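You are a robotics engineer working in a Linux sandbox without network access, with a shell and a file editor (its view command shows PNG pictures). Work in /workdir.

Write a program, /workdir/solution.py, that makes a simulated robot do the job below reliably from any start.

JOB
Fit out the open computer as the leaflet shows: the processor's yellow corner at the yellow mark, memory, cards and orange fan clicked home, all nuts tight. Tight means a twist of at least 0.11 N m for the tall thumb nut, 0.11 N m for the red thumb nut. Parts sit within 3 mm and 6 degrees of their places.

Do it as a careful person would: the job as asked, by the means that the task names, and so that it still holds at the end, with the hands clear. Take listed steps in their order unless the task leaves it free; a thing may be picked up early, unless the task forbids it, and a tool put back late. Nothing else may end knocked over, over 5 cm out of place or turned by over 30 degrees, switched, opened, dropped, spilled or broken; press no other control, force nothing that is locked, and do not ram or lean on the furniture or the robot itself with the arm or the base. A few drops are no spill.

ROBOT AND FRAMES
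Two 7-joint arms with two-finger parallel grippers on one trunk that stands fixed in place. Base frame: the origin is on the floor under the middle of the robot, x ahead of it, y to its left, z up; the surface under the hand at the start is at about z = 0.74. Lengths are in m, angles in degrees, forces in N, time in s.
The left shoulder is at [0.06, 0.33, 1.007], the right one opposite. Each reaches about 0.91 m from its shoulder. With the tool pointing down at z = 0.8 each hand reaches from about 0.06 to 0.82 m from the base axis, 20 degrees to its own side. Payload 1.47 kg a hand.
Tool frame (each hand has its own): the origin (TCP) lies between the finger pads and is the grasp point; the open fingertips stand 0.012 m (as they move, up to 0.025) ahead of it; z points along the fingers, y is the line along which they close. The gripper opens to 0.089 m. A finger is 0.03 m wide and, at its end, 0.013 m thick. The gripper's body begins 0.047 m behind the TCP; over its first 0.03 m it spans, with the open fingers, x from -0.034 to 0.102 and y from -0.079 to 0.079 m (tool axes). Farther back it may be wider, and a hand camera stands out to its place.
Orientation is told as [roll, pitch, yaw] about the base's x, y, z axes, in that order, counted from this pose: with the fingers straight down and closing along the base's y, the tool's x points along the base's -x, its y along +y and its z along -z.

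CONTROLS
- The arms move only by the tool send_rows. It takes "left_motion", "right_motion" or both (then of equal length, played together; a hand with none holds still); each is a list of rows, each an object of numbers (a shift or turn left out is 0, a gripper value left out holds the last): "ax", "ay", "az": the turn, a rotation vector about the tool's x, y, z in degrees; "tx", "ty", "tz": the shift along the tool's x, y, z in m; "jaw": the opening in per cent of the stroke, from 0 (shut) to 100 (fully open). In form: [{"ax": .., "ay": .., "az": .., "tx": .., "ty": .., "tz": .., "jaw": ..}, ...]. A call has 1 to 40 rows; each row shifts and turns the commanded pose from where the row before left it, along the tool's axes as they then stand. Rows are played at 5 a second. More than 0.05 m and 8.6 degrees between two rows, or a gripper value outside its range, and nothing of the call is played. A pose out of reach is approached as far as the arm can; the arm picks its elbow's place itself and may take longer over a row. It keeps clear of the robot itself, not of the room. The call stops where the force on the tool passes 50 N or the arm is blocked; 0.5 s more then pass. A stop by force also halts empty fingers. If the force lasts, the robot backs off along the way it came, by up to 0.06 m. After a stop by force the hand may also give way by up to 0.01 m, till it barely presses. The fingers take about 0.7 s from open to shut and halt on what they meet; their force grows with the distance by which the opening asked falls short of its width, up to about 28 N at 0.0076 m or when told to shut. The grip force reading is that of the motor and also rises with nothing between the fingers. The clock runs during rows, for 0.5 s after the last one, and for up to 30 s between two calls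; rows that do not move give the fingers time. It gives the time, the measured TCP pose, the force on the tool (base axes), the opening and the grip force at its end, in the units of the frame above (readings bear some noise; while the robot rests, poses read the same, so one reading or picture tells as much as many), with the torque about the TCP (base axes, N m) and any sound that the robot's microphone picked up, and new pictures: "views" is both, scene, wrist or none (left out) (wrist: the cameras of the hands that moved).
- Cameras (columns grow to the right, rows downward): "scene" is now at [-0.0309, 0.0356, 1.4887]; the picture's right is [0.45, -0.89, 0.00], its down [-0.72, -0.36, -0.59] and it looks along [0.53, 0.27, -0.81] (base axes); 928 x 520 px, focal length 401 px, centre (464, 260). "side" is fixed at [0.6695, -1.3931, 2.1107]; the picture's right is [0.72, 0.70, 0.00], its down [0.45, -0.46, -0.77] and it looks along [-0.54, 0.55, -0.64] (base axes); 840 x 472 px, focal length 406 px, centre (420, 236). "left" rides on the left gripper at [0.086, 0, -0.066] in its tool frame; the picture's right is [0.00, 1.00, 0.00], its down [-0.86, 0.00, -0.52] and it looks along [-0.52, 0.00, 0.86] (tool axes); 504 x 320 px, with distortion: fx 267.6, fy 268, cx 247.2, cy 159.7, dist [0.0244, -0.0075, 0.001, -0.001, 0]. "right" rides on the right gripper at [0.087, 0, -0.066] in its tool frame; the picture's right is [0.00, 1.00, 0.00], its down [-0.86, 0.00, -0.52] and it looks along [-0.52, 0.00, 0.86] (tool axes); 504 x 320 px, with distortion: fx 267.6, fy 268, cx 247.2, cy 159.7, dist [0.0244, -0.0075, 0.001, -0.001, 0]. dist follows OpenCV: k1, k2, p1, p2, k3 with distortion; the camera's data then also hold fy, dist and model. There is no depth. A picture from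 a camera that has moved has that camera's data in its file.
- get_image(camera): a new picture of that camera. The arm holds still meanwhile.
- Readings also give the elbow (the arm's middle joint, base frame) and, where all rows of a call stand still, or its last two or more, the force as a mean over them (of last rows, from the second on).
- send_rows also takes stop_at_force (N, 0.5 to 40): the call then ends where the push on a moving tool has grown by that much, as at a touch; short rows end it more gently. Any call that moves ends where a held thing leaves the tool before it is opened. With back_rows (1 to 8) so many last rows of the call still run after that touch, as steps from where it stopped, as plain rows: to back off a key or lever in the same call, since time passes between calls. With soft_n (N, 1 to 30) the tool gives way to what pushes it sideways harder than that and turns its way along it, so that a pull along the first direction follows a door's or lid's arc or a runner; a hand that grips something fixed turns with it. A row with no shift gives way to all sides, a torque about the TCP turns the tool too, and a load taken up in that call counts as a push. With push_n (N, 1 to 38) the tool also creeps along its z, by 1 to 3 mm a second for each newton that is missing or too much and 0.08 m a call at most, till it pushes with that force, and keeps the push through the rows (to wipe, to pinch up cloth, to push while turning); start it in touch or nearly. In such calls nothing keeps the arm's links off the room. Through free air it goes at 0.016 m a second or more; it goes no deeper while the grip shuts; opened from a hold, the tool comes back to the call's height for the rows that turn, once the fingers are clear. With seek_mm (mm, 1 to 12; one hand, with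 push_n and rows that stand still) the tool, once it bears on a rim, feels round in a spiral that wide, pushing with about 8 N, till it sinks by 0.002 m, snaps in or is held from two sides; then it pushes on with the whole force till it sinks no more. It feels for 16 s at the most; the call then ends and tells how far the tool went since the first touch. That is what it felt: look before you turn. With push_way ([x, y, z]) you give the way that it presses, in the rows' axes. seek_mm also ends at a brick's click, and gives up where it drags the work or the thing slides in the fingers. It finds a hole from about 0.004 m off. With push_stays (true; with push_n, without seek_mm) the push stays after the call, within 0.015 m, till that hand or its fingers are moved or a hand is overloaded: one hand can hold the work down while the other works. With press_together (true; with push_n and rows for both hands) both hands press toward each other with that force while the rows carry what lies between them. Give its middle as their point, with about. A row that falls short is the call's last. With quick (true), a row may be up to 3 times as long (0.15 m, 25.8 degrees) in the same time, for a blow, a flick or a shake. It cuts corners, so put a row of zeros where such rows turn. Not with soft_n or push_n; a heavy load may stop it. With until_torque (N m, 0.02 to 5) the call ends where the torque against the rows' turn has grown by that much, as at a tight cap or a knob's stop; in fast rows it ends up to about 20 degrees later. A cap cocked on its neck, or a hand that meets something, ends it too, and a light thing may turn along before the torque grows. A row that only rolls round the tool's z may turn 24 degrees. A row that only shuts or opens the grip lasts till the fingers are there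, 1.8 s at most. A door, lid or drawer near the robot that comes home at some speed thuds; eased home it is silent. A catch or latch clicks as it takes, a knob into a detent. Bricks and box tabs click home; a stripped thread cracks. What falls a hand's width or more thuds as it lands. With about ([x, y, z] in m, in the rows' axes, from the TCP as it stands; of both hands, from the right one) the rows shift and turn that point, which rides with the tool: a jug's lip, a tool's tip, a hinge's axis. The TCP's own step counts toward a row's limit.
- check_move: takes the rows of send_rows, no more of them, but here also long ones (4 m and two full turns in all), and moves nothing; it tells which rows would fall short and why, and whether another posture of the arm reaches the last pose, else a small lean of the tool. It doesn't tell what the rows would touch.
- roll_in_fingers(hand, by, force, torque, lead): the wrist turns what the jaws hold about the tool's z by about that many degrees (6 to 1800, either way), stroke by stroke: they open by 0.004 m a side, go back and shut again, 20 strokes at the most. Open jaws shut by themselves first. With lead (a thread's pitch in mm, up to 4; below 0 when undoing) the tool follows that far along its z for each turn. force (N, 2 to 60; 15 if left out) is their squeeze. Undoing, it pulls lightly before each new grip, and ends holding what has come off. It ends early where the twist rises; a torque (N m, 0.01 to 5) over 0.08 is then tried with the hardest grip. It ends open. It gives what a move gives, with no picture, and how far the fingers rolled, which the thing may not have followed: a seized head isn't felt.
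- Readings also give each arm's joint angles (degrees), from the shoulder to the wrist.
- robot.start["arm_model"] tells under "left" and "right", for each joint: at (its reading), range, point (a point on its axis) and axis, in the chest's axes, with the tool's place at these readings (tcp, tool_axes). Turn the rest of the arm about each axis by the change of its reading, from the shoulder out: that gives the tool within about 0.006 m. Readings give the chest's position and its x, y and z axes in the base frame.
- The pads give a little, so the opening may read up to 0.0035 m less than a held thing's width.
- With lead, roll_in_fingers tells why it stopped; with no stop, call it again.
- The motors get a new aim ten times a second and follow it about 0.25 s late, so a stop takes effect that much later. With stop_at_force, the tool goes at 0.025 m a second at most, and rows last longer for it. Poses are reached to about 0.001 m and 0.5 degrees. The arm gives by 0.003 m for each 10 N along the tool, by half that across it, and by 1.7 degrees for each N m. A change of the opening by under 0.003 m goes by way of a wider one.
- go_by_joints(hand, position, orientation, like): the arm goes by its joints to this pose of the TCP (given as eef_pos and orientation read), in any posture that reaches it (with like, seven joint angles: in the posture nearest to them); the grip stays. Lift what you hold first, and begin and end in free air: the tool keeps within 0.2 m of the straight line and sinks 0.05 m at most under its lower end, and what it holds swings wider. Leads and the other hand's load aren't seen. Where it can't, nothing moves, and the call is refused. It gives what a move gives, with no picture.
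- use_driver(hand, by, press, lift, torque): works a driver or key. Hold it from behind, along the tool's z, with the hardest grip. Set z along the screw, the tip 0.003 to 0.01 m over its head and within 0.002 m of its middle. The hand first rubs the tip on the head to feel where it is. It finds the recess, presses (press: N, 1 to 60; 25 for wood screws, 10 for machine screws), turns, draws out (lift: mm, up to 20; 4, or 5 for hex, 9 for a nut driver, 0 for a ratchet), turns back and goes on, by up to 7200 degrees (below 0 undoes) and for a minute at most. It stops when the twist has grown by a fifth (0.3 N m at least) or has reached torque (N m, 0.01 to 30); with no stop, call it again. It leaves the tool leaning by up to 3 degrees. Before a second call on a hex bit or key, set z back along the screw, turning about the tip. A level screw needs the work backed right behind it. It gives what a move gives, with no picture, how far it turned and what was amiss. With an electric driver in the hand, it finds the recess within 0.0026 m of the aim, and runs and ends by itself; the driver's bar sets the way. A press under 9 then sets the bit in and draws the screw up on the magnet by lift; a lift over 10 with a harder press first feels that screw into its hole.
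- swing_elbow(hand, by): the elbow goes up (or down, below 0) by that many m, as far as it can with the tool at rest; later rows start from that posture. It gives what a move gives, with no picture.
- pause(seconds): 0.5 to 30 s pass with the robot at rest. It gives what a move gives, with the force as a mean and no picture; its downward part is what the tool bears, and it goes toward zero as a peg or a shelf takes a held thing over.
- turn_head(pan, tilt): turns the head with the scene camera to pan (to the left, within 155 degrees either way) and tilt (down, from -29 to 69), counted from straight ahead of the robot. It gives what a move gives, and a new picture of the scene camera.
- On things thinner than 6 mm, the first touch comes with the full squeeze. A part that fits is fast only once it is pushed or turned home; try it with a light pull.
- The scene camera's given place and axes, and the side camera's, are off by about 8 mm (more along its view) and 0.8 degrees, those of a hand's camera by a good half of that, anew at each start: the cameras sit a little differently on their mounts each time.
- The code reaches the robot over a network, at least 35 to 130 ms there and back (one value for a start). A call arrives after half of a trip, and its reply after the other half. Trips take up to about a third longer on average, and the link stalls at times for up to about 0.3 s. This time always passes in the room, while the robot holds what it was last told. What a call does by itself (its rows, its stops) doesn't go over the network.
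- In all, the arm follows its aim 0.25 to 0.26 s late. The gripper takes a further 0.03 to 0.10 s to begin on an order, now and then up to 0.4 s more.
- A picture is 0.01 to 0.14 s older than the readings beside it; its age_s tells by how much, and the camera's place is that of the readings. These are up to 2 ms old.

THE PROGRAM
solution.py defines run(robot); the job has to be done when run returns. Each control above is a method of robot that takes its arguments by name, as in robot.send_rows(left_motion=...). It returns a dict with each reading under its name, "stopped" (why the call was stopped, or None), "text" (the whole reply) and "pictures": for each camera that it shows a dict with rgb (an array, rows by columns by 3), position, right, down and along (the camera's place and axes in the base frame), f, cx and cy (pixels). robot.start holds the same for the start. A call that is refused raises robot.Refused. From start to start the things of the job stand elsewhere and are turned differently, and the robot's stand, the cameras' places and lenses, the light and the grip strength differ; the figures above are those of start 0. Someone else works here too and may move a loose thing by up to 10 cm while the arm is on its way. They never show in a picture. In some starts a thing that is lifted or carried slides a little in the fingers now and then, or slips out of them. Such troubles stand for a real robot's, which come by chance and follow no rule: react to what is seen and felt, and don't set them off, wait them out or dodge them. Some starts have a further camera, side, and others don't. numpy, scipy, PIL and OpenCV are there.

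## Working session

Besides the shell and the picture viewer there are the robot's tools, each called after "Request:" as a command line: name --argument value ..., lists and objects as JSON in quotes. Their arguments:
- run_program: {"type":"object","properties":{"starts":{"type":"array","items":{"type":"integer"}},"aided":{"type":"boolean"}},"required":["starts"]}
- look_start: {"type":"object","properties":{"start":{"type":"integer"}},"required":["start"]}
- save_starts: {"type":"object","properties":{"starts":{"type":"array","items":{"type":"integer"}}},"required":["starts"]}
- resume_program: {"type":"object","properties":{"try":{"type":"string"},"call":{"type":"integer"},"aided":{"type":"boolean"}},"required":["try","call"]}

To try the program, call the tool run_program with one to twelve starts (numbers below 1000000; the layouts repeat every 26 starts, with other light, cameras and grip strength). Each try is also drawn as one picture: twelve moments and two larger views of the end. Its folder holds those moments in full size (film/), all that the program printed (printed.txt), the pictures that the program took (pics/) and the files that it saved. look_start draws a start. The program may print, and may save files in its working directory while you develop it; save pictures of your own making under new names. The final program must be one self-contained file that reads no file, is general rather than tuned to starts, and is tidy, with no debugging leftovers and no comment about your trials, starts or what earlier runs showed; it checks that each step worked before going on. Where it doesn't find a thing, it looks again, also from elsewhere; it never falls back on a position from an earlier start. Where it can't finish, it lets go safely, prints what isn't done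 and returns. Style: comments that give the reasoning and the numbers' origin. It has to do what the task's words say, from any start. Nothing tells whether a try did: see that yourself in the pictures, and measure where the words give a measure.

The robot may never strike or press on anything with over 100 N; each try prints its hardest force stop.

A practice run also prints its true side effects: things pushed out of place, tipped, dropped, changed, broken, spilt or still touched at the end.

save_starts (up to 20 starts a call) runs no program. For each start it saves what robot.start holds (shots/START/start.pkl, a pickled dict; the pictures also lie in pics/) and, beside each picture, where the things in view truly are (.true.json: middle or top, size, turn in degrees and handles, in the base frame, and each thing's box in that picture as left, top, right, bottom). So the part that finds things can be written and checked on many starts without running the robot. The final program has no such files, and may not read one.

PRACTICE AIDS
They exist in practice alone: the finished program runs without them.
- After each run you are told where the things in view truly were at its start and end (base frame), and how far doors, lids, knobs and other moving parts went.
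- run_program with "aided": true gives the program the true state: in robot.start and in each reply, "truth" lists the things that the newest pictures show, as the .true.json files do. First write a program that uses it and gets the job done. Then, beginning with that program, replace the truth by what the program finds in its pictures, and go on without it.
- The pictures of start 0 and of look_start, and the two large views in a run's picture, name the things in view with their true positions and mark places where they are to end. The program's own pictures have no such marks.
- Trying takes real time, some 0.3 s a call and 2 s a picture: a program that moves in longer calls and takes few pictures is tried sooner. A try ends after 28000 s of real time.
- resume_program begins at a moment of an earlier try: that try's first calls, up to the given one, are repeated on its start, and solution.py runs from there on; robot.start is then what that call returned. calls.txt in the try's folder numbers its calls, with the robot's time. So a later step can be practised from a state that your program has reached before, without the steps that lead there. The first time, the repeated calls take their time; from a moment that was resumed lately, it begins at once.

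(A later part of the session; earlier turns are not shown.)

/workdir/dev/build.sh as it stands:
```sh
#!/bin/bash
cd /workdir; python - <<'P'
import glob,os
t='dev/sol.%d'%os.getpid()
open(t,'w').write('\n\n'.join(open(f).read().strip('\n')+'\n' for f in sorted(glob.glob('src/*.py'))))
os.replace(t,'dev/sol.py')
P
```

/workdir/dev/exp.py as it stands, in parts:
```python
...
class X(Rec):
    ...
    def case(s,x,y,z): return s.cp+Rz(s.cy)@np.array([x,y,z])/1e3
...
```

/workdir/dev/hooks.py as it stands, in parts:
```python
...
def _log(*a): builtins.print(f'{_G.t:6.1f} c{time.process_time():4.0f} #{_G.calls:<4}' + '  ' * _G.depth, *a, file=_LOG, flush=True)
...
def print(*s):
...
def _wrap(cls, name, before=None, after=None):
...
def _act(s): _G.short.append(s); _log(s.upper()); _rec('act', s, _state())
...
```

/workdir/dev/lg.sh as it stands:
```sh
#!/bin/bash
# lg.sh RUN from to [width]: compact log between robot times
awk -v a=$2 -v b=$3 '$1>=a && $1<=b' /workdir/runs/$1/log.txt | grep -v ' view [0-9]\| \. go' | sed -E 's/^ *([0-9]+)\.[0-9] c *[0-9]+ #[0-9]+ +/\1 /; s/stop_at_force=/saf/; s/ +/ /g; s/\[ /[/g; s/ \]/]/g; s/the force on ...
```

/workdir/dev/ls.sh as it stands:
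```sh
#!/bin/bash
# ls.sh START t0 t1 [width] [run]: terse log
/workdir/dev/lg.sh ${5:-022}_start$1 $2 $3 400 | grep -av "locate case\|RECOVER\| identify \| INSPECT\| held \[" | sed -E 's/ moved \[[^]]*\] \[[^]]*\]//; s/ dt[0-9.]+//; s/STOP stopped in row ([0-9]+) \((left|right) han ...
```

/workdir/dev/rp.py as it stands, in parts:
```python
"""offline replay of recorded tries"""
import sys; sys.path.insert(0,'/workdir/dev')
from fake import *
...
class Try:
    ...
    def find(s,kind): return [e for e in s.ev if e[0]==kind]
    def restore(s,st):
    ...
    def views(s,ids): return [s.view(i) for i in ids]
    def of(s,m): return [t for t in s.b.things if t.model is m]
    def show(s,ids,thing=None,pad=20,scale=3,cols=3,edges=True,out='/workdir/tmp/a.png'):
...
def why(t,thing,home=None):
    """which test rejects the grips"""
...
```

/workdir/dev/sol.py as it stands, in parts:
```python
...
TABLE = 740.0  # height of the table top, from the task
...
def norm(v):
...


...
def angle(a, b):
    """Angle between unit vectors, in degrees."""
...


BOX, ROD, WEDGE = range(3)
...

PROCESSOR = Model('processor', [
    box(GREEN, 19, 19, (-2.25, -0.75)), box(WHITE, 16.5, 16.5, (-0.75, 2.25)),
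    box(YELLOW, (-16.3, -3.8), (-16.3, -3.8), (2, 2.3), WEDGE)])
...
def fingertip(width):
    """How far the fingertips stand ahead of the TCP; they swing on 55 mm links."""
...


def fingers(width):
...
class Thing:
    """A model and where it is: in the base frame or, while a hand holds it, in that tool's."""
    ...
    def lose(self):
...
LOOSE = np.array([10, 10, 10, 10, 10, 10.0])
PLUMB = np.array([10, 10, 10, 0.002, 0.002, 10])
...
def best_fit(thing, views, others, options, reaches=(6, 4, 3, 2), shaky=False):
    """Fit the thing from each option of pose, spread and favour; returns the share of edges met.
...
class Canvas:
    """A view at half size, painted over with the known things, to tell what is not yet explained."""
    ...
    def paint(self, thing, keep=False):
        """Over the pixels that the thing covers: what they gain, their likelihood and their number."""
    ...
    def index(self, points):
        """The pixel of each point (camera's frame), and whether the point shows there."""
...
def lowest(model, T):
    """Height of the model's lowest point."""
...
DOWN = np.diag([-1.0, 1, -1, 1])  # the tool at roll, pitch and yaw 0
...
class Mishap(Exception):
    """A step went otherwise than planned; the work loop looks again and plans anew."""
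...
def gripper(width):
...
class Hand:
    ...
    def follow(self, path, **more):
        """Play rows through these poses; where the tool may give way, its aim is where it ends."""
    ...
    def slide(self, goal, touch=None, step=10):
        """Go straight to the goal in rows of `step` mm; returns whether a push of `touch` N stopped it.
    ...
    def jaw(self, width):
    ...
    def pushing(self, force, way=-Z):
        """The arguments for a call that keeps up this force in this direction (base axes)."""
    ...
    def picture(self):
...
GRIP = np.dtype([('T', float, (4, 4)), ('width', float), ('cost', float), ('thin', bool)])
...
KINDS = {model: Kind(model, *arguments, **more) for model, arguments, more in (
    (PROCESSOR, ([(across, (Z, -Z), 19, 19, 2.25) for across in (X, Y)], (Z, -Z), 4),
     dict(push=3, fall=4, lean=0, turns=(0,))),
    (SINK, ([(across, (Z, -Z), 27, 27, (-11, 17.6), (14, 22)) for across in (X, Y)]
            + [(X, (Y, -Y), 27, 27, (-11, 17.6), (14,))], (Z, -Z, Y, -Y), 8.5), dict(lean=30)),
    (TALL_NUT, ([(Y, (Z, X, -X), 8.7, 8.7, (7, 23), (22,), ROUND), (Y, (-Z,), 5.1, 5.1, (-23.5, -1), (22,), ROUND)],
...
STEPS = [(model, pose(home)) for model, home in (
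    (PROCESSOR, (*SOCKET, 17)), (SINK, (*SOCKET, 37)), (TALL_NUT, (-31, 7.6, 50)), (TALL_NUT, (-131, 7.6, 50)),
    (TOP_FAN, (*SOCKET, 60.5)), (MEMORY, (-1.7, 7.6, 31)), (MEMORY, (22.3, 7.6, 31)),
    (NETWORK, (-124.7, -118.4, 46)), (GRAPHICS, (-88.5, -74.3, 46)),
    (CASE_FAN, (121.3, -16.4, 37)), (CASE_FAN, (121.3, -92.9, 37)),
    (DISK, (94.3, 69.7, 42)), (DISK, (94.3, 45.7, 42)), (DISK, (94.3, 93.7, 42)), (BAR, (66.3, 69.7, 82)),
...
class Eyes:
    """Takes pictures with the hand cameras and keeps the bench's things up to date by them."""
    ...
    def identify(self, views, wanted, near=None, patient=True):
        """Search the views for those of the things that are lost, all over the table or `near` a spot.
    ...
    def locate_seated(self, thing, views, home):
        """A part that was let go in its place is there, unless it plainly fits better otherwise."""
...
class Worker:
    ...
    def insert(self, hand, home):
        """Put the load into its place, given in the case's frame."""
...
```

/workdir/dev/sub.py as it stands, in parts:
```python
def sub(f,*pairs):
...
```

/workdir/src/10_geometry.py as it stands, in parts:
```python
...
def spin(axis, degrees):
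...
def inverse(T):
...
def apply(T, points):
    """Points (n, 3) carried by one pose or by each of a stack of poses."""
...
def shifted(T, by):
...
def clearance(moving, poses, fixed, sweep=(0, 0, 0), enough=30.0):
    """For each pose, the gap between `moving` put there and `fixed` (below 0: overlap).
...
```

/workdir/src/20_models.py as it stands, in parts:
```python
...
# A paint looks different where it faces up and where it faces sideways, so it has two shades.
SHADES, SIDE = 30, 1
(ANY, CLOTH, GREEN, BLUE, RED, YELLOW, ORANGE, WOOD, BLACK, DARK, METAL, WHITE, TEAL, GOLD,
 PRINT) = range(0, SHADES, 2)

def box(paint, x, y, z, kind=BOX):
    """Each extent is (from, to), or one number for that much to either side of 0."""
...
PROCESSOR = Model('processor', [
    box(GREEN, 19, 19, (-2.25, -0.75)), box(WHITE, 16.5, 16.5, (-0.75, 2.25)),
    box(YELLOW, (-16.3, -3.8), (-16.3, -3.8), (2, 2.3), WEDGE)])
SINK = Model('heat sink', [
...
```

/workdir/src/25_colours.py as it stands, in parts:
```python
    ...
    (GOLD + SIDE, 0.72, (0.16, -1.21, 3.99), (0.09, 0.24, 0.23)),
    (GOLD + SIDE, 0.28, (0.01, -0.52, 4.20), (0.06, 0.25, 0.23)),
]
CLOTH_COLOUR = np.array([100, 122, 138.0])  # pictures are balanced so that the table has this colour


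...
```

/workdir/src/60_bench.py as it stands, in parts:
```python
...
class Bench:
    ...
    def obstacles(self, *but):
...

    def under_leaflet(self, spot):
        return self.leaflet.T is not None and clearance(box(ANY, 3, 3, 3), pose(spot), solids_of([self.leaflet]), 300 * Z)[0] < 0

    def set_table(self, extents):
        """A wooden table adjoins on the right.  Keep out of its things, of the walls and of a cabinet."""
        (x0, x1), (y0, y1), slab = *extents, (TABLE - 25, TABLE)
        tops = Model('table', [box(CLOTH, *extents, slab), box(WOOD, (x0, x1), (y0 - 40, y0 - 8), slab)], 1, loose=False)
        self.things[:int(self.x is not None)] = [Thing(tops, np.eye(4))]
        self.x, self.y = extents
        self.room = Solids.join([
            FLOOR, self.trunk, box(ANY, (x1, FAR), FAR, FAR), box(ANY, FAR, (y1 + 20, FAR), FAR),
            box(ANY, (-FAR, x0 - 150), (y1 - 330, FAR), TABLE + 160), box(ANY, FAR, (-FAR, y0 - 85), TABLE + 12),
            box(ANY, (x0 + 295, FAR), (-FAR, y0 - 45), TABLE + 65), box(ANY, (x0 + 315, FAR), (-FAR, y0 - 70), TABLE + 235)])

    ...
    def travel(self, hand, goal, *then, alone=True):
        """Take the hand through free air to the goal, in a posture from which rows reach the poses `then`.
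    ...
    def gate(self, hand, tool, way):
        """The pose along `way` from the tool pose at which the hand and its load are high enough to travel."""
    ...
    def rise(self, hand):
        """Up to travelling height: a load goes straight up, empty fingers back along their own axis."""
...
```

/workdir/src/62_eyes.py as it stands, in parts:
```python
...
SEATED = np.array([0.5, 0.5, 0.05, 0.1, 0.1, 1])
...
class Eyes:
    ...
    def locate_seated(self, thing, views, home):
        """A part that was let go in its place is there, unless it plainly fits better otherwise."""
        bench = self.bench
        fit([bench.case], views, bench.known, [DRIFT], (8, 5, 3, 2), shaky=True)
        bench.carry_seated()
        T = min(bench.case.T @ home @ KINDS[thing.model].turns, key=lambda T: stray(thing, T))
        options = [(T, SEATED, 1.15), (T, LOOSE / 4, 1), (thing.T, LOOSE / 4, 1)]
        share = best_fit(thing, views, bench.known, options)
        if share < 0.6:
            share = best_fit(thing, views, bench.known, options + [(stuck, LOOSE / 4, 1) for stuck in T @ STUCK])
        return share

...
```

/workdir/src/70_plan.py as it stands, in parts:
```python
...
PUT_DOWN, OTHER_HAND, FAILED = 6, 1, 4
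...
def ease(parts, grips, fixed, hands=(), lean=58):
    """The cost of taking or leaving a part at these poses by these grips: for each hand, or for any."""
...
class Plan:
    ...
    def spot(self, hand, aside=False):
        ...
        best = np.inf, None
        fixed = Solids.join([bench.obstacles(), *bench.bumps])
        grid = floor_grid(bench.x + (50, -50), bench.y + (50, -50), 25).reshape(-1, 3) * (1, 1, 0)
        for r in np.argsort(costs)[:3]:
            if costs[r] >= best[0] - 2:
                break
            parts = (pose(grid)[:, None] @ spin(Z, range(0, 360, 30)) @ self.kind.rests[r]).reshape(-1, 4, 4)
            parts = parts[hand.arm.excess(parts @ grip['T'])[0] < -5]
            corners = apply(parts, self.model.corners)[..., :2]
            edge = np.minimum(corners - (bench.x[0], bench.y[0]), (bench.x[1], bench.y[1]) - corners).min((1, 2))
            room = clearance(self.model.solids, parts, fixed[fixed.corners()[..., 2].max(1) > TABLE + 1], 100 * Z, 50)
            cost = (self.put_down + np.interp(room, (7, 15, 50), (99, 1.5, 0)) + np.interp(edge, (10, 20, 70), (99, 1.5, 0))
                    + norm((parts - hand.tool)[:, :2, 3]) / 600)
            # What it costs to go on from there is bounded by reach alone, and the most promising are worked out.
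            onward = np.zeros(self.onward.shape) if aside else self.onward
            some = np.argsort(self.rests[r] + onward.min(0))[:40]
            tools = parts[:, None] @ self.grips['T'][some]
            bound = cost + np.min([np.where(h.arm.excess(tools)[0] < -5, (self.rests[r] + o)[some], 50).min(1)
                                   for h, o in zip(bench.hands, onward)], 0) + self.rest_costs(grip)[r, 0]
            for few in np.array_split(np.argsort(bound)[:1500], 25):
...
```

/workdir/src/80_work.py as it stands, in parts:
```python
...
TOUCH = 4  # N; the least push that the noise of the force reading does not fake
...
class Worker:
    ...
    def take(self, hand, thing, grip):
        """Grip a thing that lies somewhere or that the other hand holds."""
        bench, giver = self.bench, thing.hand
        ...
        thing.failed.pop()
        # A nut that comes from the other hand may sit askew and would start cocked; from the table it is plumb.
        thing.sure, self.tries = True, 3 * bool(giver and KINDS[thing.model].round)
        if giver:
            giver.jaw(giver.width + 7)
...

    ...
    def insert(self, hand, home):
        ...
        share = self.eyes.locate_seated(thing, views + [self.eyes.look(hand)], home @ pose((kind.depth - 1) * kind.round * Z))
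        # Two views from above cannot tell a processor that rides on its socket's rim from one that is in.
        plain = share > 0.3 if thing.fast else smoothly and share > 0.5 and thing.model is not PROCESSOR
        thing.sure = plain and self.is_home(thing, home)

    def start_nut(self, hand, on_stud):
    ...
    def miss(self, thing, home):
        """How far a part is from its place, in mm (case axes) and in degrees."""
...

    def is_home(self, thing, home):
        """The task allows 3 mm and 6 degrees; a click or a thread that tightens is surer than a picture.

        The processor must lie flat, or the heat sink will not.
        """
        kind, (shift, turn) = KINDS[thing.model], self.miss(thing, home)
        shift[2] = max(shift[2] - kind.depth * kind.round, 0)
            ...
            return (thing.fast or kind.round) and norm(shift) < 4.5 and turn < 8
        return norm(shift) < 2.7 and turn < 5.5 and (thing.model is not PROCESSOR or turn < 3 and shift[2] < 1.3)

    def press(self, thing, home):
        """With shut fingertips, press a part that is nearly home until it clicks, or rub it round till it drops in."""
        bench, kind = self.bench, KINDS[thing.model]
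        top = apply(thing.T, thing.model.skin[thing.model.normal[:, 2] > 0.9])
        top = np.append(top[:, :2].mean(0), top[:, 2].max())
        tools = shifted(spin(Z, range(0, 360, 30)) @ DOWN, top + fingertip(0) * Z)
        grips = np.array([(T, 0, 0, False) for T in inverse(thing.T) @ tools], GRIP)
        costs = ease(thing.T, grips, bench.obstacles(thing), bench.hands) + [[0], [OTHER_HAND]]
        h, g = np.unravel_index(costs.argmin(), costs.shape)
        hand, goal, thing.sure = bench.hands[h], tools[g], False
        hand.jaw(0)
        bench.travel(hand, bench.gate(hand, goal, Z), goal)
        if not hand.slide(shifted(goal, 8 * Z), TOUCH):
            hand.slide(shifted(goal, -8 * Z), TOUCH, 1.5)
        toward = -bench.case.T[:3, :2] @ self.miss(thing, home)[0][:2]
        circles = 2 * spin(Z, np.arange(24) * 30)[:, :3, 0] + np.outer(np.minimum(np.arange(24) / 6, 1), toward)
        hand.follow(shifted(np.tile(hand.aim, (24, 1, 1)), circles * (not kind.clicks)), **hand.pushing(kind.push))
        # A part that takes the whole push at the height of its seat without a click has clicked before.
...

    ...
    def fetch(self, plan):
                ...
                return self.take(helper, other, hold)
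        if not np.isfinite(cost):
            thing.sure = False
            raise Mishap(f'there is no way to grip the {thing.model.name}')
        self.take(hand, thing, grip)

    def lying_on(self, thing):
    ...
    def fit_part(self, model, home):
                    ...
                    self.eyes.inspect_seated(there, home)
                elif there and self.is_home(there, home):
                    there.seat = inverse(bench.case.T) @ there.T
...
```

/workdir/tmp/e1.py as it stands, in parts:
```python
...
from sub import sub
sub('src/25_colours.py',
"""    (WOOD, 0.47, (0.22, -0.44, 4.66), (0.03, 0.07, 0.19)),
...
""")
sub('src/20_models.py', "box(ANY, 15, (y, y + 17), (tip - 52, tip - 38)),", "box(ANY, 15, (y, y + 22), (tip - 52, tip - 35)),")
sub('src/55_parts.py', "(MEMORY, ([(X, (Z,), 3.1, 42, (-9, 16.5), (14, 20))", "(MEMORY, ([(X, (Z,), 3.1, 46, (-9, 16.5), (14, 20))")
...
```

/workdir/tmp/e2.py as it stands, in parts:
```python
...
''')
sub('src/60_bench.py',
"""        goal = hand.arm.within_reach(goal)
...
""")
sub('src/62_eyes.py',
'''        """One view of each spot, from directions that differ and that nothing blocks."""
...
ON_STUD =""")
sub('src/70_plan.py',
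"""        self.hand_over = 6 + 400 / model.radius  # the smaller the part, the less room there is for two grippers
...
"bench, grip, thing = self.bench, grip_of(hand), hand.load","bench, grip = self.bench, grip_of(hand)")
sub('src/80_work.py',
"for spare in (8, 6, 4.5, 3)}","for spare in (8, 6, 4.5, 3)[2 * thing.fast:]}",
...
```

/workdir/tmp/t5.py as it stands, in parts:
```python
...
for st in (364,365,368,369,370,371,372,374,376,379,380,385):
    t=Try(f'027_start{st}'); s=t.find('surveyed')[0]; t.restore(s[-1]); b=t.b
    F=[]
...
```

```bash
cd /workdir && cat dev/sub.py | head -20; python3 - <<'E'
import sys; sys.path.insert(0,'dev')
from sub import sub
sub('src/20_models.py','SHADES, SIDE = 30, 1\n(ANY, CLOTH, GREEN, BLUE, RED, YELLOW, ORANGE, WOOD, BLACK, DARK, METAL, WHITE, TEAL, GOLD,\n PRINT)',
 'SHADES, SIDE = 32, 1\n(ANY, CLOTH, GREEN, BLUE, RED, YELLOW, ORANGE, WOOD, BLACK, DARK, METAL, WHITE, TEAL, GOLD,\n VENEER, PRINT)',
 "box(WHITE, 16.5, 16.5, (-0.75, 2.25)),\n    box(YELLOW, (-16.3, -3.8), (-16.3, -3.8), (2, 2.3), WEDGE)","box(WHITE, 16.2, 16.2, (-0.75, 2.25)),\n    box(YELLOW, (-16, -3.1), (-16, -3.1), (2, 2.3), WEDGE)")
sub('src/25_colours.py',"(0.06, 0.25, 0.23)),\n]","(0.06, 0.25, 0.23)),\n    (VENEER, 1.00, (0.12, -0.22, 5.13), (0.03, 0.06, 0.17)),\n    (VENEER + SIDE, 1.00, (0.12, -0.22, 4.20), (0.08, 0.12, 0.50)),\n]")
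sub('src/60_bench.py','box(WOOD, (x0, x1), (y0 - 40','box(VENEER, (x0, x1), (y0 - 40')
E
dev/build.sh; ls runs | sed 's/_start/ /' | awk '{a[$1]=a[$1]" "$2} END{for(k in a) print k,a[k]}' | sort | tail -9; grep -n "identify" dev/hooks.py | head
```

```text
def sub(f,*pairs):
    f='/workdir/'+f; s=open(f).read()
    for a,b in zip(pairs[::2],pairs[1::2]):
        assert a in s,(f,a); s=s.replace(a,b)
    open(f,'w').write(s)
003  5
004  0
006  11 15 21 25
007  11 22 25
008  22
009  22
022  340 341 346 352 355 356 357 358 359 360 361 362
026  318 340 346 352 355 357 358 359 360 361 362 363
027  364 365 368 369 370 371 372 374 376 379 380 385
86:_wrap(Eyes, 'identify', lambda views, wanted, near=None, patient=1: (_rec('identify', [_ix(t) for t in wanted], [v.id for v in views], near, _state()), _log('identify', [v.id for v in views], near)))
```

```bash
cd /workdir && cat > tmp/t6.py <<'E'
import sys; sys.path.insert(0,'/workdir/dev')
from rp import *
import rp,time,fake
G=Eyes.identify.__globals__
for run in sys.argv[1:]:
    t=Try(run); s=t.find('surveyed')
    if not s: continue
    ev=t.ev[:t.ev.index(s[0])] if False else t.ev[:[i for i,e in enumerate(t.ev) if e[0]=='surveyed'][0]]
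    last=[e for e in ev if e[0]=='identify'][-1]
    t.restore(s[0][-1]); b=t.b; V=t.views(last[2]); p=t.of(PROCESSOR)[0]
    tr=[l for v in V for l in v.truth if l['name']=='processor']
    if not tr: print(run,'no truth'); continue
    tr=tr[0]; row=f"{run} lay {int(run.split('start')[1])%26} tilt {tr['tilt']}"
    s0=G['search']
    for k in range(2):
        n=[0]
        def cs(*a): n[0]+=1; return s0(*a)
        G['search']=cs
        p.lose(); p.last=None; t0=time.time(); t.eyes.identify(V,[p])
        G['search']=s0
        row+=f" | n{n[0]} {time.time()-t0:.0f}s "+('NONE' if p.T is None else f"err {norm(p.T[:3,3]-np.array(tr['centre'])*1e3):.1f} tilt {angle(p.T[:3,2],Z):.0f} dyaw {(np.degrees(np.arctan2(p.T[1,0],p.T[0,0]))-tr['yaw']+180)%360-180:.0f}")
    print(row,flush=True)
E
grep -n "box(WOOD\|box(CLOTH" dev/*.py | cut -c1-120
(python3 tmp/t6.py $(cd runs; ls -d 027_start*) > tmp/o1.txt 2>&1 &) ; timeout 560 python3 tmp/t6.py $(cd runs; ls -d 026_start*) > tmp/o2.txt 2>&1; sleep 10; cat tmp/o1.txt tmp/o2.txt
```

```text
dev/off.py:159:    c=d['table']; W=[Thing(Model('table',[box(CLOTH,*np.array([c.min(0),c.max(0)]).T)],1,loose=False),np.
dev/rp.py:21:            m=MODELS[n] if n!='table' else Model('table',[box(CLOTH,st['x'],st['y'],(TABLE-25,TABLE))],1,lo
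dev/sol.py:366:    box(WOOD, 143.5, 80.5, (0, 10.5)),
dev/sol.py:367:    *(box(WOOD, (x - 4.5, x + 4.5), 70, (10, 18.5)) for x in (-126.5, -84.5)),
dev/sol.py:368:    *(box(WOOD, (x - 8, x + 8), (46 * s, 63 * s), (10, 30)) for x in (-126.5, -84.5) for s in (-1, 1)),
dev/sol.py:369:    box(WOOD, (-46, -37), (-15.5, 18.5), (10, 18.5)), box(WOOD, (-57, -38), (45.5, 56.5), (10, 19)),
dev/sol.py:370:    box(WOOD, (-4, 5), 48, (10, 18.5)), box(WOOD, (-14, -6), 41, (10, 23)),
dev/sol.py:371:    *(box(WOOD, (x - 8.5, x + 8.5), 54, (10, 25.7)) for x in (42.3, 84.3, 126.3))], points=300, loose=Fal
dev/sol.py:372:PEG_BOARD = Model('peg board', [box(WOOD, 110, 24.8, (0, 9.7)), box(WOOD, (75, 95.5), 10, (9.7, 18))], lo
dev/sol.py:1328:        tops = Model('table', [box(CLOTH, *extents, slab), box(VENEER, (x0, x1), (y0 - 40, y0 - 8), slab
027_start364 lay 0 tilt 39 | n1 9s err 0.6 tilt 40 dyaw -1 | n1 8s err 0.6 tilt 40 dyaw -1
027_start365 lay 1 tilt 16 | n1 9s err 0.4 tilt 16 dyaw 0 | n1 8s err 0.4 tilt 16 dyaw 0
027_start368 lay 4 tilt 39 | n1 8s err 0.8 tilt 41 dyaw 0 | n7 32s err 0.8 tilt 41 dyaw 0
027_start369 lay 5 tilt 18 | n1 10s err 1.3 tilt 13 dyaw 1 | n1 9s err 1.0 tilt 14 dyaw 1
027_start370 lay 6 tilt 41 | n1 9s err 1.7 tilt 42 dyaw 1 | n1 8s err 1.3 tilt 41 dyaw -0
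027_start371 lay 7 tilt 0 | n1 8s err 0.7 tilt 0 dyaw 0 | n1 9s err 0.7 tilt 0 dyaw 0
027_start372 lay 8 tilt 0 | n1 9s err 0.5 tilt 0 dyaw -0 | n1 9s err 0.5 tilt 0 dyaw -0
027_start374 lay 10 tilt 20 | n1 9s err 1.1 tilt 15 dyaw 2 | n1 9s err 1.1 tilt 15 dyaw 2
027_start376 lay 12 tilt 0 | n1 8s err 0.8 tilt 0 dyaw 0 | n1 8s err 0.8 tilt 0 dyaw 0
027_start379 lay 15 tilt 0 | n1 8s err 0.8 tilt 3 dyaw -0 | n1 8s err 0.6 tilt 3 dyaw -0
027_start380 lay 16 tilt 0 | n1 9s err 0.8 tilt 0 dyaw 1 | n1 11s err 0.8 tilt 0 dyaw 1
026_start318 lay 6 tilt 41 | n7 27s err 1.6 tilt 43 dyaw 1 | n1 8s err 0.8 tilt 42 dyaw -0
026_start340 lay 2 tilt 0 | n1 8s err 1.9 tilt 4 dyaw -0 | n1 8s err 0.6 tilt 4 dyaw -1
026_start346 lay 8 tilt 0 | n1 9s err 0.5 tilt 0 dyaw -1 | n1 9s err 0.4 tilt 0 dyaw -0
026_start352 lay 14 tilt 0 | n1 8s err 1.3 tilt 0 dyaw -0 | n1 9s err 1.3 tilt 0 dyaw -0
026_start355 lay 17 tilt 14 | n1 8s err 1.4 tilt 12 dyaw 0 | n1 9s err 1.5 tilt 12 dyaw 0
026_start357 lay 19 tilt 16 | n1 8s err 0.7 tilt 16 dyaw 0 | n1 9s err 0.7 tilt 16 dyaw 0
026_start358 lay 20 tilt 31 | n1 8s err 1.1 tilt 31 dyaw 0 | n1 8s err 1.2 tilt 30 dyaw 0
026_start359 lay 21 tilt 0 | n1 8s err 0.4 tilt 0 dyaw 0 | n1 8s err 0.4 tilt 0 dyaw 0
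026_start360 lay 22 tilt 0 | n1 8s err 1.2 tilt 0 dyaw 0 | n1 8s err 1.2 tilt 0 dyaw 0
026_start361 lay 23 tilt 0 | n1 8s err 0.9 tilt 0 dyaw 1 | n1 7s err 0.9 tilt 0 dyaw 1
026_start362 lay 24 tilt 0 | n1 8s err 0.6 tilt 0 dyaw 0 | n1 8s err 0.6 tilt 0 dyaw 0
026_start363 lay 25 tilt 0 | n1 8s err 0.4 tilt 0 dyaw 0 | n1 11s err 0.4 tilt 0 dyaw 0
```

```bash
cd /workdir && dev/ls.sh 371 150 700 170 027 | grep -av search | head -30; cat > tmp/t4.py <<'E'
import sys; sys.path.insert(0,'/workdir/dev')
from rp import *
t=Try('027_start371'); ev=t.find('measure')
ev=[e for e in ev if e[-1]['things'][e[1]][0]=='processor']
e=ev[3]; t.restore(e[-1]); b=t.b; p=t.of(PROCESSOR)[0]; print(p.T.round(2), b.x,b.y, b.right.arm.shoulder)
plan=why(t,p)
t.show(e[2],p,pad=150,scale=1,cols=3)
E
python3 tmp/t4.py 2>&1 | cut -c1-200
```

```text
150 ===== processor
173 measure processor [30, 31, 32] met 93 93 86 86 93 93 93 93 93 of 236 err [0 0 0] yaw 139/139 tilt 0/0
173 inspected processor True err [0 0 0] yaw 139/139 tilt 0/0
173 PROC:L45
173 grip [0 1 0 0 0 0 6 0 26] 38.0
175 l 1 [54] -> [739 -56 915] [0 30 150] F [0 0 0] w53 
178 locate processor [33] met 87 94 94 92 of 292 err [0 0 0] yaw 139/139 tilt 0/0
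184 l 13 [0 0 128] saf4 -> [776 -72 799] [0 45 139] F [0 0 0] w53 
184 locate processor [33, 34] met 0 of 93 err [-41 30 0] yaw 139/139 tilt 0/0 BAD
184 PRINT processor: the processor is not where it was
190 l 13 [0 0 -128] saf16 -> [707 -13 889] [0 45 139] F [0 0 0] w53 
197 measure processor [35, 36, 37] met 0 0 0 0 0 of 236 LOST
208 inspected processor False err [-1 1 3] yaw 139/139 tilt 7/0 BAD
229 measure processor [42, 43, 44] met 93 86 82 82 93 86 88 89 92 of 142 err [0 0 0] yaw 139/139 tilt 0/0
229 inspected processor True err [0 0 0] yaw 139/139 tilt 0/0
229 PRINT processor: there is no way to grip the processor
237 measure processor [45, 46, 47] met 92 92 82 83 92 92 93 93 92 of 140 err [0 0 0] yaw 139/139 tilt 0/0
237 inspected processor True err [0 0 0] yaw 139/139 tilt 0/0
237 PRINT processor: there is no way to grip the processor
246 measure processor [48, 49, 50] met 90 87 83 82 91 89 92 92 92 of 108 err [0 0 0] yaw 139/139 tilt 0/0
246 inspected processor True err [0 0 0] yaw 139/139 tilt 0/0
246 PRINT processor: there is no way to grip the processor
255 measure processor [51, 52, 53] met 90 88 82 82 90 90 89 90 91 of 132 err [0 0 0] yaw 139/139 tilt 0/0
255 inspected processor True err [0 0 0] yaw 139/139 tilt 0/0
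255 PRINT processor: there is no way to grip the processor
265 measure processor [54, 55, 56] met 88 91 78 83 87 86 88 89 92 of 178 err [0 0 0] yaw 139/139 tilt 0/0
265 inspected processor True err [0 0 0] yaw 139/139 tilt 0/0
265 PRINT processor: there is no way to grip the processor
274 measure processor [57, 58, 59] met 88 89 83 82 88 89 89 89 92 of 177 err [0 0 0] yaw 139/139 tilt 0/0
274 inspected processor True err [0 0 0] yaw 139/139 tilt 0/0
[[  -0.76   -0.65   -0.    846.21]
 [   0.65   -0.76    0.   -128.15]
 [  -0.     -0.      1.    742.25]
 [   0.      0.      0.      1.  ]] [346. 938.] [-162.  758.] [  61.13 -329.98 1006.6 ]
processor at [ 846.21 -128.15  742.25] grips 72 finite onward [32 32] finite inserts [3 0] min [0.44  inf]
  tilt 45 excess [43. 11.] gap 2.2 room0 onward [19.6 20.6] w 38.0
  tilt 30 excess [81. 31.] gap 3.1 room0 onward [15.8 16.8] w 38.0
  tilt 30 excess [81. 31.] gap 3.1 room0 onward [15.8 16.8] w 38.0
  tilt 15 excess [182.  46.] gap 3.9 room0 onward [13.3 14.3] w 38.0
  tilt 60 excess [28.  3.] gap 1.3 room0 onward [19.3 20.3] w 38.0
  tilt 15 excess [135.  61.] gap 3.9 room0 onward [13.3 14.3] w 38.0
  tilt 15 excess [135.  61.] gap 3.9 room0 onward [13.3 14.3] w 38.0
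  tilt 0 excess [191.  93.] gap 4.5 room0 onward [0.4 7.7] w 38.0
```

View /workdir/tmp/a.png

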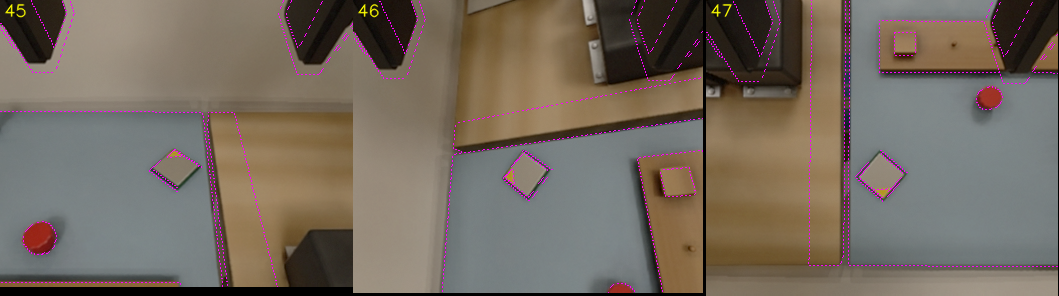

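```bash
cd /workdir; cat dev/mode_steps.py; sed -n 60,130p dev/hooks.py | cut -c1-220; grep -n "def clearance" -A32 src/10_geometry.py
```

```text
MISHAPS = 7
def dev_run(robot):
    w = Worker(robot); w.eyes.survey()
    _G.short.append('lost:' + ','.join(t.model.name[:4] for t in w.bench.things if t.T is None))
    for k in DEV_STEPS(_ST):
        try: w.do(k)
        except Mishap as m:
            print('FAIL ' + str(m)); w.stand_clear()
            if k < 4: DEV_SKIP.update(range(5))
            if k == 14: DEV_SKIP.update((15, 16))
    w.stand_clear()
DEV_SKIP = set()
def DEV_STEPS(st):
    for k in WANTED(st):
        if k not in DEV_SKIP: yield k
        return out
    setattr(cls, name, g)
_fit = fit
def fit(*a, **k):
    out = _fit(*a, **k); _G.met.append(out); return out
_search = search
def search(model, *a):
    found, like, met = out = _search(model, *a)
    _log('search', model.name, f'like {like:.2f} met {met:.2f} gap {gap_of(found, _G.bench.known):.0f}', _versus(found)); return out
def _looked(v, hand):
    v.id = _G.views; _G.views += 1
    _rec('view', v.id, dict(hand=hand.name, tools={h.name: T.copy() for h, T in v.tools.items()}, grippers=_arr(v.grippers), focal=v.focal, centre=v.centre,
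                            png=cv2.imencode('.png', v.rgb, [cv2.IMWRITE_PNG_COMPRESSION, 1])[1], truth=_G.truth, calls=_G.calls))
    _log('view', v.id, hand.name)
_ix = lambda t: _G.bench.things.index(t)
_tilt = lambda T: f'{angle(T[:3, 2], -Z):.0f}'
_wrap(Eyes, 'look', None, _looked)
def _locating(name):
    f = getattr(Eyes, name)
    def g(self, t, views, *a):
        _G.met = []; T0 = t.T; _rec(name, _ix(t), [v.id for v in views], a, _state())
        try: return f(self, t, views, *a)
        finally: _log(name, t.model.name, 'held' if t.hand else '', [v.id for v in views], 'met', ' '.join(f'{m[0] * 100:.0f}' for m in _G.met[-9:]), f'of {_G.met[-1][1] if _G.met else 0:.0f}',
                      *(('moved', (t.T - T0)[:3, 3], turn_of(t.T @ inverse(T0))) if t.T is not None else ()), _versus(t))
    setattr(Eyes, name, g)
for _n in ('locate', 'locate_held', 'locate_seated', 'locate_nut', 'measure'): _locating(_n)
_wrap(Eyes, 'identify', lambda views, wanted, near=None, patient=1: (_rec('identify', [_ix(t) for t in wanted], [v.id for v in views], near, _state()), _log('identify', [v.id for v in views], near)))
_wrap(Eyes, 'inspect', lambda t: (_rec('inspect', _ix(t), _G.views, None, _state()), _log('INSPECT', t.model.name)), lambda out, t: _log('inspected', t.model.name, t.sure, _versus(t)))
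_wrap(Eyes, 'inspect_held', lambda h: _act('held?'))
_wrap(Eyes, 'survey', None, lambda out: _rec('surveyed', _state()))
def _act(s): _G.short.append(s); _log(s.upper()); _rec('act', s, _state())
_wrap(Worker, 'take', lambda h, t, g: (_act(('>' if t.hand else t.model.name[:4] + ':') + h.name[0].upper() + _tilt(_G.bench.place(t) @ g['T'])), _log('grip', g['T'][:3, 1:].T.ravel(), g['width'])))
_wrap(Worker, 'put_down', lambda h, p: _act('v' + _tilt(p @ inverse(h.load.T))))
_wrap(Worker, 'insert', lambda h, p: _act('i' + _tilt(_G.bench.case.T @ p @ inverse(h.load.T))))
_wrap(Worker, 'press', lambda *a: _act('press'))
_wrap(Worker, 'screw', lambda *a: _act('s'), lambda out, *a: _log('screwed', out))
_wrap(Worker, 'unscrew', lambda *a: _act('unscrew'))
_wrap(Worker, 'recover', lambda *a: _log('RECOVER'))
_wrap(Worker, 'fit_part', lambda m, h: (_log('=====', m.name), _rec('step', m.name, _state())))
_wrap(Worker, 'is_home', None, lambda out, t, home: _log('is_home', out, *_G.worker.miss(t, home)))
_init = Worker.__init__
def _winit(self, robot): _init(self, robot); _G.bench, _G.worker = self.bench, self
Worker.__init__ = _winit
_run = run
def run(robot):
    robot = _Robot(robot)
    try: dev_run(robot)
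    except Exception: _log(traceback.format_exc()); _G.short.append('EXC ' + ' | '.join(traceback.format_exc().strip().split('\n')[-4:])[-300:])
    if _G.bench: _rec('end', _state())
    builtins.print(f't {_G.t:.0f} cpu {time.process_time():.0f} views {_G.views}', ' '.join(_G.short)[:900])
def dev_run(robot): _run(robot)
148:def clearance(moving, poses, fixed, sweep=(0, 0, 0), enough=30.0):
149-    """For each pose, the gap between `moving` put there and `fixed` (below 0: overlap).
150-
151-    All solids count as boxes, and `moving` is smeared along its `sweep` vector (base axes).
152-    The gap is the widest along the 15 separating axes, and is told up to `enough`.
153-    """
154-    poses = poses.reshape(-1, 4, 4)
155-    out = np.full(len(poses), float(enough))
156-    sweep = np.broadcast_to(np.asarray(sweep, float) / 2, (len(poses), 3))
157-    T = poses[:, None] @ moving.T
158-    centre = T[..., :3, 3] + sweep[:, None]
159-    extent = np.einsum('pmij,mj->pmi', np.abs(T[..., :3, :3]), moving.half) + np.abs(sweep[:, None])
160-    other = np.einsum('fij,fj->fi', np.abs(fixed.T[:, :3, :3]), fixed.half) + enough
161-    near = np.ones(centre.shape[:2] + (len(fixed),), bool)
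162-    for i in range(3):
163-        near &= np.abs(centre[..., i, None] - fixed.T[:, i, 3]) < extent[..., i, None] + other[:, i]
164-    pairs = np.argwhere(near)
165-    for first in range(0, len(pairs), 20000):  # in pieces, to bound the memory
166-        p, m, f = pairs[first:first + 20000].T
167-        into = np.swapaxes(fixed.T[f, :3, :3], 1, 2)
168-        R = (into @ T[p, m, :3, :3]).transpose(1, 2, 0)
169-        c = np.einsum('nij,nj->in', into, centre[p, m] - fixed.T[f, :3, 3])
170-        s = np.einsum('nij,nj->in', into, sweep[p])
171-        a, b, A = fixed.half[f].T, moving.half[m].T, np.abs(R)
172-        gap = np.maximum((np.abs(c) - np.abs(s) - a - (A * b).sum(1)).max(0),
173-                         (np.abs((R * c[:, None]).sum(0)) - np.abs((R * s[:, None]).sum(0))
174-                          - b - (A * a[:, None]).sum(0)).max(0))
175-        for i, j in itertools.product(range(3), repeat=2):
176-            u, v, x, y = (i + 1) % 3, (i + 2) % 3, (j + 1) % 3, (j + 2) % 3
177-            wide = (np.abs(c[v] * R[u, j] - c[u] * R[v, j]) - np.abs(s[v] * R[u, j] - s[u] * R[v, j])
178-                    - a[u] * A[v, j] - a[v] * A[u, j] - b[x] * A[i, y] - b[y] * A[i, x])
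179-            length = np.hypot(R[u, j], R[v, j])
180-            gap = np.maximum(gap, np.where(length > 0.05, wide / np.maximum(length, 0.05), -1e6))
```

```bash
cd /workdir && python3 - <<'E'
import sys; sys.path.insert(0,'dev')
from sub import sub
sub('src/62_eyes.py',
'''        options = [(T, SEATED, 1.15), (T, LOOSE / 4, 1), (thing.T, LOOSE / 4, 1)]
        share = best_fit(thing, views, bench.known, options)
''','''        if thing.model is PROCESSOR:  # too flat for a tilt to show; colours tell which corner is the yellow one
            share = best_fit(thing, views, bench.known, [(T, PLUMB / 4, 1)], (8, 6, 4, 3, 2))
            canvases = [Canvas(view, [t for t in bench.known if t is not thing]) for view in views]
            thing.T = max(thing.T @ spin(Z, range(0, 360, 90)),
                          key=lambda T: sum(c.paint(Thing(PROCESSOR, T))[0] for c in canvases))
            return share
        options = [(T, SEATED, 1.15), (T, LOOSE / 4, 1), (thing.T, LOOSE / 4, 1)]
        share = best_fit(thing, views, bench.known, options)
''')
sub('src/60_bench.py','''    def under_leaflet(self, spot):''','''    def room_at(self, model, poses, fixed, sweep):
        """For a part at these poses on the table: the gap to what stands there, and to the table's edge."""
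        corners = apply(poses, model.corners)[..., :2]
        edge = np.minimum(corners - (self.x[0], self.y[0]), (self.x[1], self.y[1]) - corners).min((1, 2))
        return clearance(model.solids, poses, fixed[fixed.corners()[..., 2].max(1) > TABLE + 1], sweep, 50), edge

    def under_leaflet(self, spot):''')
sub('src/70_plan.py','''            corners = apply(parts, self.model.corners)[..., :2]
            edge = np.minimum(corners - (bench.x[0], bench.y[0]), (bench.x[1], bench.y[1]) - corners).min((1, 2))
            room = clearance(self.model.solids, parts, fixed[fixed.corners()[..., 2].max(1) > TABLE + 1], 100 * Z, 50)
''','''            room, edge = bench.room_at(self.model, parts, fixed, 100 * Z)
''')
sub('src/80_work.py',
'''        # A nut that comes from the other hand may sit askew and would start cocked; from the table it is plumb.
        thing.sure, self.tries = True, 3 * bool(giver and KINDS[thing.model].round)
''','''        # From the other hand, a nut may come askew and the processor with its yellow corner unseen.
        # Both are better put down and taken from the table.
        thing.sure, self.tries = True, 5 * bool(giver and KINDS[thing.model].lean == 0)
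''',
'''        # Two views from above cannot tell a processor that rides on its socket's rim from one that is in.
        plain = share > 0.3 if thing.fast else smoothly and share > 0.5 and thing.model is not PROCESSOR
        thing.sure = plain and self.is_home(thing, home)
''','''        thing.sure = (share > 0.3 if thing.fast else smoothly and share > 0.5) and self.is_home(thing, home)
''',
'''    def is_home(self, thing, home):
        """The task allows 3 mm and 6 degrees; a click or a thread that tightens is surer than a picture.

        The processor must lie flat, or the heat sink will not.
        """
''','''    def is_home(self, thing, home, pressed=0):
        """The task allows 3 mm and 6 degrees; a click or a thread that tightens is surer than a picture.

        Pictures can hardly tell a processor that rides on its socket's rim, 2 mm high and 2 mm off,
        so it is always `pressed` once, and twice if in doubt.
        """
''',
'''        return norm(shift) < 2.7 and turn < 5.5 and (thing.model is not PROCESSOR or turn < 3 and shift[2] < 1.3)
''','''        return norm(shift) < ((0, 1.8, 2.7)[pressed] if thing.model is PROCESSOR else 2.7) and turn < 5.5
''',
'''    def press(self, thing, home):
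        """With shut fingertips, press a part that is nearly home until it clicks, or rub it round till it drops in."""
        bench, kind = self.bench, KINDS[thing.model]
        top = apply(thing.T, thing.model.skin[thing.model.normal[:, 2] > 0.9])
        top = np.append(top[:, :2].mean(0), top[:, 2].max())
        tools = shifted(spin(Z, range(0, 360, 30)) @ DOWN, top + fingertip(0) * Z)
        grips = np.array([(T, 0, 0, False) for T in inverse(thing.T) @ tools], GRIP)
        costs = ease(thing.T, grips, bench.obstacles(thing), bench.hands) + [[0], [OTHER_HAND]]
        h, g = np.unravel_index(costs.argmin(), costs.shape)
        hand, goal, thing.sure = bench.hands[h], tools[g], False
        hand.jaw(0)
        bench.travel(hand, bench.gate(hand, goal, Z), goal)
        if not hand.slide(shifted(goal, 8 * Z), TOUCH):
            hand.slide(shifted(goal, -8 * Z), TOUCH, 1.5)
        toward''','''    def touch_top(self, thing, leans):
        """Set the shut fingertips of a hand down on a thing, leaning by one of these angles; returns the hand."""
        bench, up = self.bench, thing.model.normal @ thing.T[2, :3]
        top = apply(thing.T, thing.model.skin[up > up.max() - 0.1])
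        turns = (spin(Z, range(0, 360, 15))[:, None] @ spin(Y, leans) @ DOWN).reshape(-1, 4, 4)
        tips = apply(turns, fingers(0).corners().reshape(-1, 3))
        lowest_ones = tips[..., 2:] < tips[..., 2:].min(1, keepdims=True) + 1
        tools = shifted(turns, np.append(top[:, :2].mean(0), top[:, 2].max()) - np.mean(tips, 1, where=lowest_ones))
        grips = np.array([(T, 0, 0, False) for T in inverse(thing.T) @ tools], GRIP)
        costs = ease(thing.T, grips, bench.obstacles(thing), bench.hands) + [[0], [OTHER_HAND]]
        h, g = np.unravel_index(costs.argmin(), costs.shape)
        hand, goal, thing.sure = bench.hands[h], tools[g], False
        if not np.isfinite(costs.min()):
            raise Mishap(f'the fingers cannot get at the {thing.model.name}')
        hand.jaw(0)
        bench.travel(hand, bench.gate(hand, goal, Z), goal)
        if not hand.slide(shifted(goal, 8 * Z), TOUCH):
            hand.slide(shifted(goal, -12 * Z), TOUCH, 1.5)
        return hand

    def drag(self, thing):
        """Draw a part that cannot be gripped where it lies over the table, toward the robot and into the open."""
        bench, fixed = self.bench, self.bench.obstacles(thing)
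        ways = np.vstack([length * spin(Z, range(0, 360, 15))[:, :3, 0] for length in (30, 60, 90)])
        ends = shifted(np.tile(thing.T, (len(ways), 1, 1)), ways)
        room, edge = bench.room_at(thing.model, ends, fixed, 100 * Z)
        free = (bench.room_at(thing.model, ends, fixed, -0.9 * ways)[0] > 0) & (edge > 0)
        if lowest(thing.model, thing.T) > TABLE + 3 or not free.any():
            thing.sure = False
            raise Mishap(f'there is no way to grip the {thing.model.name}')
        hand = self.touch_top(thing, range(-60, 61, 15))
        crowded = np.maximum(3 - clearance(gripper(0), shifted(np.tile(hand.aim, (len(ways), 1, 1)), 2 * Z), fixed, ways), 0)
        cost = norm(ends[:, :3, 3] - hand.arm.shoulder) - room - np.minimum(edge, 30) + 100 * crowded
        k = np.where(free, cost, np.inf).argmin()
        hand.follow(shifted(np.tile(hand.aim, (20, 1, 1)), np.outer(np.arange(1, 21) / 20, ways[k])), **hand.pushing(6))
        thing.T, thing.failed = ends[k], []
        bench.rise(hand)

    def press(self, thing, home):
        """Press a part that is nearly home until it clicks, or rub it round till it drops in."""
        bench, kind, hand = self.bench, KINDS[thing.model], self.touch_top(thing, (0, -15, 15, -30, 30))
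        toward''',
'''        if not np.isfinite(cost):
            thing.sure = False
            raise Mishap(f'there is no way to grip the {thing.model.name}')
        self.take(hand, thing, grip)
''','''        if not np.isfinite(cost) or len(thing.failed) % 4 == 3 and lowest(thing.model, thing.T) < TABLE + 3:
            thing.failed += thing.failed[-1:]
            return self.drag(thing)
        self.take(hand, thing, grip)
''',
'elif there and self.is_home(there, home):','elif there and self.is_home(there, home, pressed):')
sub('dev/hooks.py',"lambda out, t, home: _log('is_home'","lambda out, t, home, *a: _log('is_home'","_wrap(Worker, 'press', lambda *a: _act('press'))","_wrap(Worker, 'press', lambda *a: _act('press'))\n_wrap(Worker, 'drag', lambda *a: _act('drag'))")
E
grep -n "^def shifted" -A8 src/10_geometry.py; grep -n "^def spin" -A6 src/10_geometry.py;  grep -n "^def apply" -A6 src/10_geometry.py; python3 -c "import numpy; print(numpy.__version__)"
```

```text
37:def shifted(T, by):
38-    out = T.copy()
39-    out[..., :3, 3] += by
40-    return out
41-
42-
43-def nudged(T, step):
44-    """Pose(s) shifted by step[:3] and turned in place by step[3:], in base axes."""
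45-    out = pose(turn=step[..., 3:]) @ T
14:def spin(axis, degrees):
15-    return pose(turn=np.multiply.outer(degrees, axis))
16-
17-
18-def frame(z, y, position=(0, 0, 0)):
19-    """The pose whose z and y axes are the given perpendicular unit vectors."""
20-    T = pose(position)
32:def apply(T, points):
33-    """Points (n, 3) carried by one pose or by each of a stack of poses."""
34-    return points @ np.swapaxes(T[..., :3, :3], -1, -2) + T[..., None, :3, 3]
35-
36-
37-def shifted(T, by):
38-    out = T.copy()
2.3.5
```

```bash
cd /workdir && python3 - <<'E'
import sys; sys.path.insert(0,'dev')
from sub import sub
sub('src/10_geometry.py','''    out = T.copy()
    out[..., :3, 3] += by
    return out
''','''    step = np.zeros((*np.shape(by)[:-1], 4, 4))
    step[..., :3, 3] = by
    return T + step
''')
sub('src/80_work.py','''len(thing.failed) % 4 == 3 and lowest(thing.model, thing.T) < TABLE + 3:
            thing.failed += thing.failed[-1:]
''','''len(thing.failed) > 3 and lowest(thing.model, thing.T) < TABLE + 3:
''','''        bench, fixed = self.bench, self.bench.obstacles(thing)
        ways =''','''        bench, fixed, thing.failed = self.bench, self.bench.obstacles(thing), []
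        ways =''','thing.T, thing.failed = ends[k], []','thing.T = ends[k]',
'shifted(np.tile(thing.T, (len(ways), 1, 1)), ways)','shifted(thing.T, ways)',
'clearance(gripper(0), shifted(np.tile(hand.aim, (len(ways), 1, 1)), 2 * Z), fixed, ways)','clearance(gripper(0), shifted(hand.aim, ways + 2 * Z), fixed, -ways)',
'shifted(np.tile(hand.aim, (20, 1, 1)), np.outer','shifted(hand.aim, np.outer',
'shifted(np.tile(hand.aim, (24, 1, 1)), circles','shifted(hand.aim, circles')
E
dev/build.sh; cat > tmp/t4.py <<'E'
import sys; sys.path.insert(0,'/workdir/dev')
from rp import *
t=Try('027_start371'); ev=t.find('measure')
ev=[e for e in ev if e[-1]['things'][e[1]][0]=='processor']
e=ev[3]; t.restore(e[-1]); b=t.b; p=t.of(PROCESSOR)[0]
t.w.drag(p); print(p.T[:3,3], b.right.aim.round(2))
home=STEPS[0][1]
for st in (364,365,368,369,372,374,376,379,380,385):
    t=Try(f'027_start{st}')
    for e in t.find('locate_seated'):
        if len(e[2])<3 or e[-1]['things'][e[1]][0]!='processor': continue
        t.restore(e[-1]); b=t.b; th=b.things[e[1]]; V=t.views(e[2])
        s=t.eyes.locate_seated(th,V,home); tr=[l for l in V[0].truth if l['name']=='processor'][0]
        sh,tu=t.w.miss(th,home)
        print(st,'true tilt',tr['tilt'],(inverse(b.case.T)@np.append(np.array(tr['centre'])*1e3,1)-home[:,3])[:3].round(0),f'share {s:.2f}',sh.round(1),f'{norm(sh):.1f} turn {tu:.1f}',flush=True)
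E
python3 tmp/t4.py 2>&1 | cut -c1-200; grep -n "call" runs/027_start371/calls.txt | head -3; sed -n 60,75p runs/027_start371/calls.txt | cut -c1-120
```

```text
[794.25 -98.15 742.25] [[ -0.87   0.     0.5  720.5 ]
 [  0.     1.     0.   -97.57]
 [ -0.5    0.    -0.87 892.97]
 [  0.     0.     0.     1.  ]]
364 true tilt 0 [ 0.  1. -0.] share 0.51 [ 0.7  0.6 -0.1] 0.9 turn 0.3
364 true tilt 0 [ 0.  1. -0.] share 0.50 [0.8 0.5 0.1] 0.9 turn 0.2
364 true tilt 0 [-0.  0. -0.] share 0.60 [ 0.6  0.7 -0.1] 0.9 turn 0.7
365 true tilt 5 [-0.  2.  2.] share 0.74 [0.1 3.9 1. ] 4.0 turn 0.1
365 true tilt 0 [-0.  1. -0.] share 0.65 [0.5 0.9 0.8] 1.3 turn 0.1
368 true tilt 0 [-0. -0. -0.] share 0.63 [-0.   0.2  0.4] 0.4 turn 90.0
369 true tilt 0 [ 0.  0. -0.] share 0.67 [0.6 0.5 1.1] 1.3 turn 0.4
372 true tilt 0 [-1. -0. -0.] share 0.66 [-0.3 -0.4  0.9] 1.0 turn 0.0
374 true tilt 0 [ 0. -0. -0.] share 0.54 [0.8 0.3 0.2] 0.9 turn 0.6
374 true tilt 0 [ 0.  1. -0.] share 0.58 [ 0.2  1.3 -0.1] 1.3 turn 0.3
374 true tilt 0 [ 0.  1. -0.] share 0.60 [0.9 0.5 0.3] 1.1 turn 0.6
374 true tilt 0 [ 1.  1. -0.] share 0.66 [ 0.6  0.8 -0.3] 1.1 turn 0.0
374 true tilt 0 [ 0.  1. -0.] share 0.61 [0.4 0.8 0.1] 0.9 turn 0.0
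376 true tilt 0 [ 0.  1. -0.] share 0.47 [-0.6  0.8 -0.1] 1.0 turn 0.0
376 true tilt 0 [-0.  0. -0.] share 0.55 [0.3 1.2 0.3] 1.2 turn 0.2
376 true tilt 0 [ 0.  0. -0.] share 0.62 [0.2 0.8 0.1] 0.8 turn 0.3
376 true tilt 0 [ 0. -1. -0.] share 0.61 [ 0.5 -0.1  0.1] 0.5 turn 0.8
379 true tilt 0 [-1.  0. -0.] share 0.66 [0.2 0.8 0.3] 0.9 turn 0.0
380 true tilt 5 [-2.  0.  2.] share 0.77 [-1.3  0.5  2.3] 2.7 turn 0.1
380 true tilt 0 [ 1.  0. -0.] share 0.73 [ 0.7  0.4 -0.7] 1.0 turn 0.3
380 true tilt 0 [ 1.  0. -0.] share 0.76 [0.8 0.3 0.4] 1.0 turn 0.2
385 true tilt 0 [-0.  0. -0.] share 0.75 [-0.2 -0.1  1.1] 1.1 turn 0.4
60 145.6 s go_by_joints
61 145.7 s get_image
62 148.0 s go_by_joints
63 148.1 s get_image
64 150.1 s go_by_joints
65 150.1 s get_image
66 163.1 s go_by_joints
67 166.1 s go_by_joints
68 168.1 s go_by_joints
69 168.2 s get_image
70 171.0 s go_by_joints
71 171.1 s get_image
72 173.2 s go_by_joints
73 173.3 s get_image
74 175.8 s send_rows
75 178.1 s go_by_joints
```

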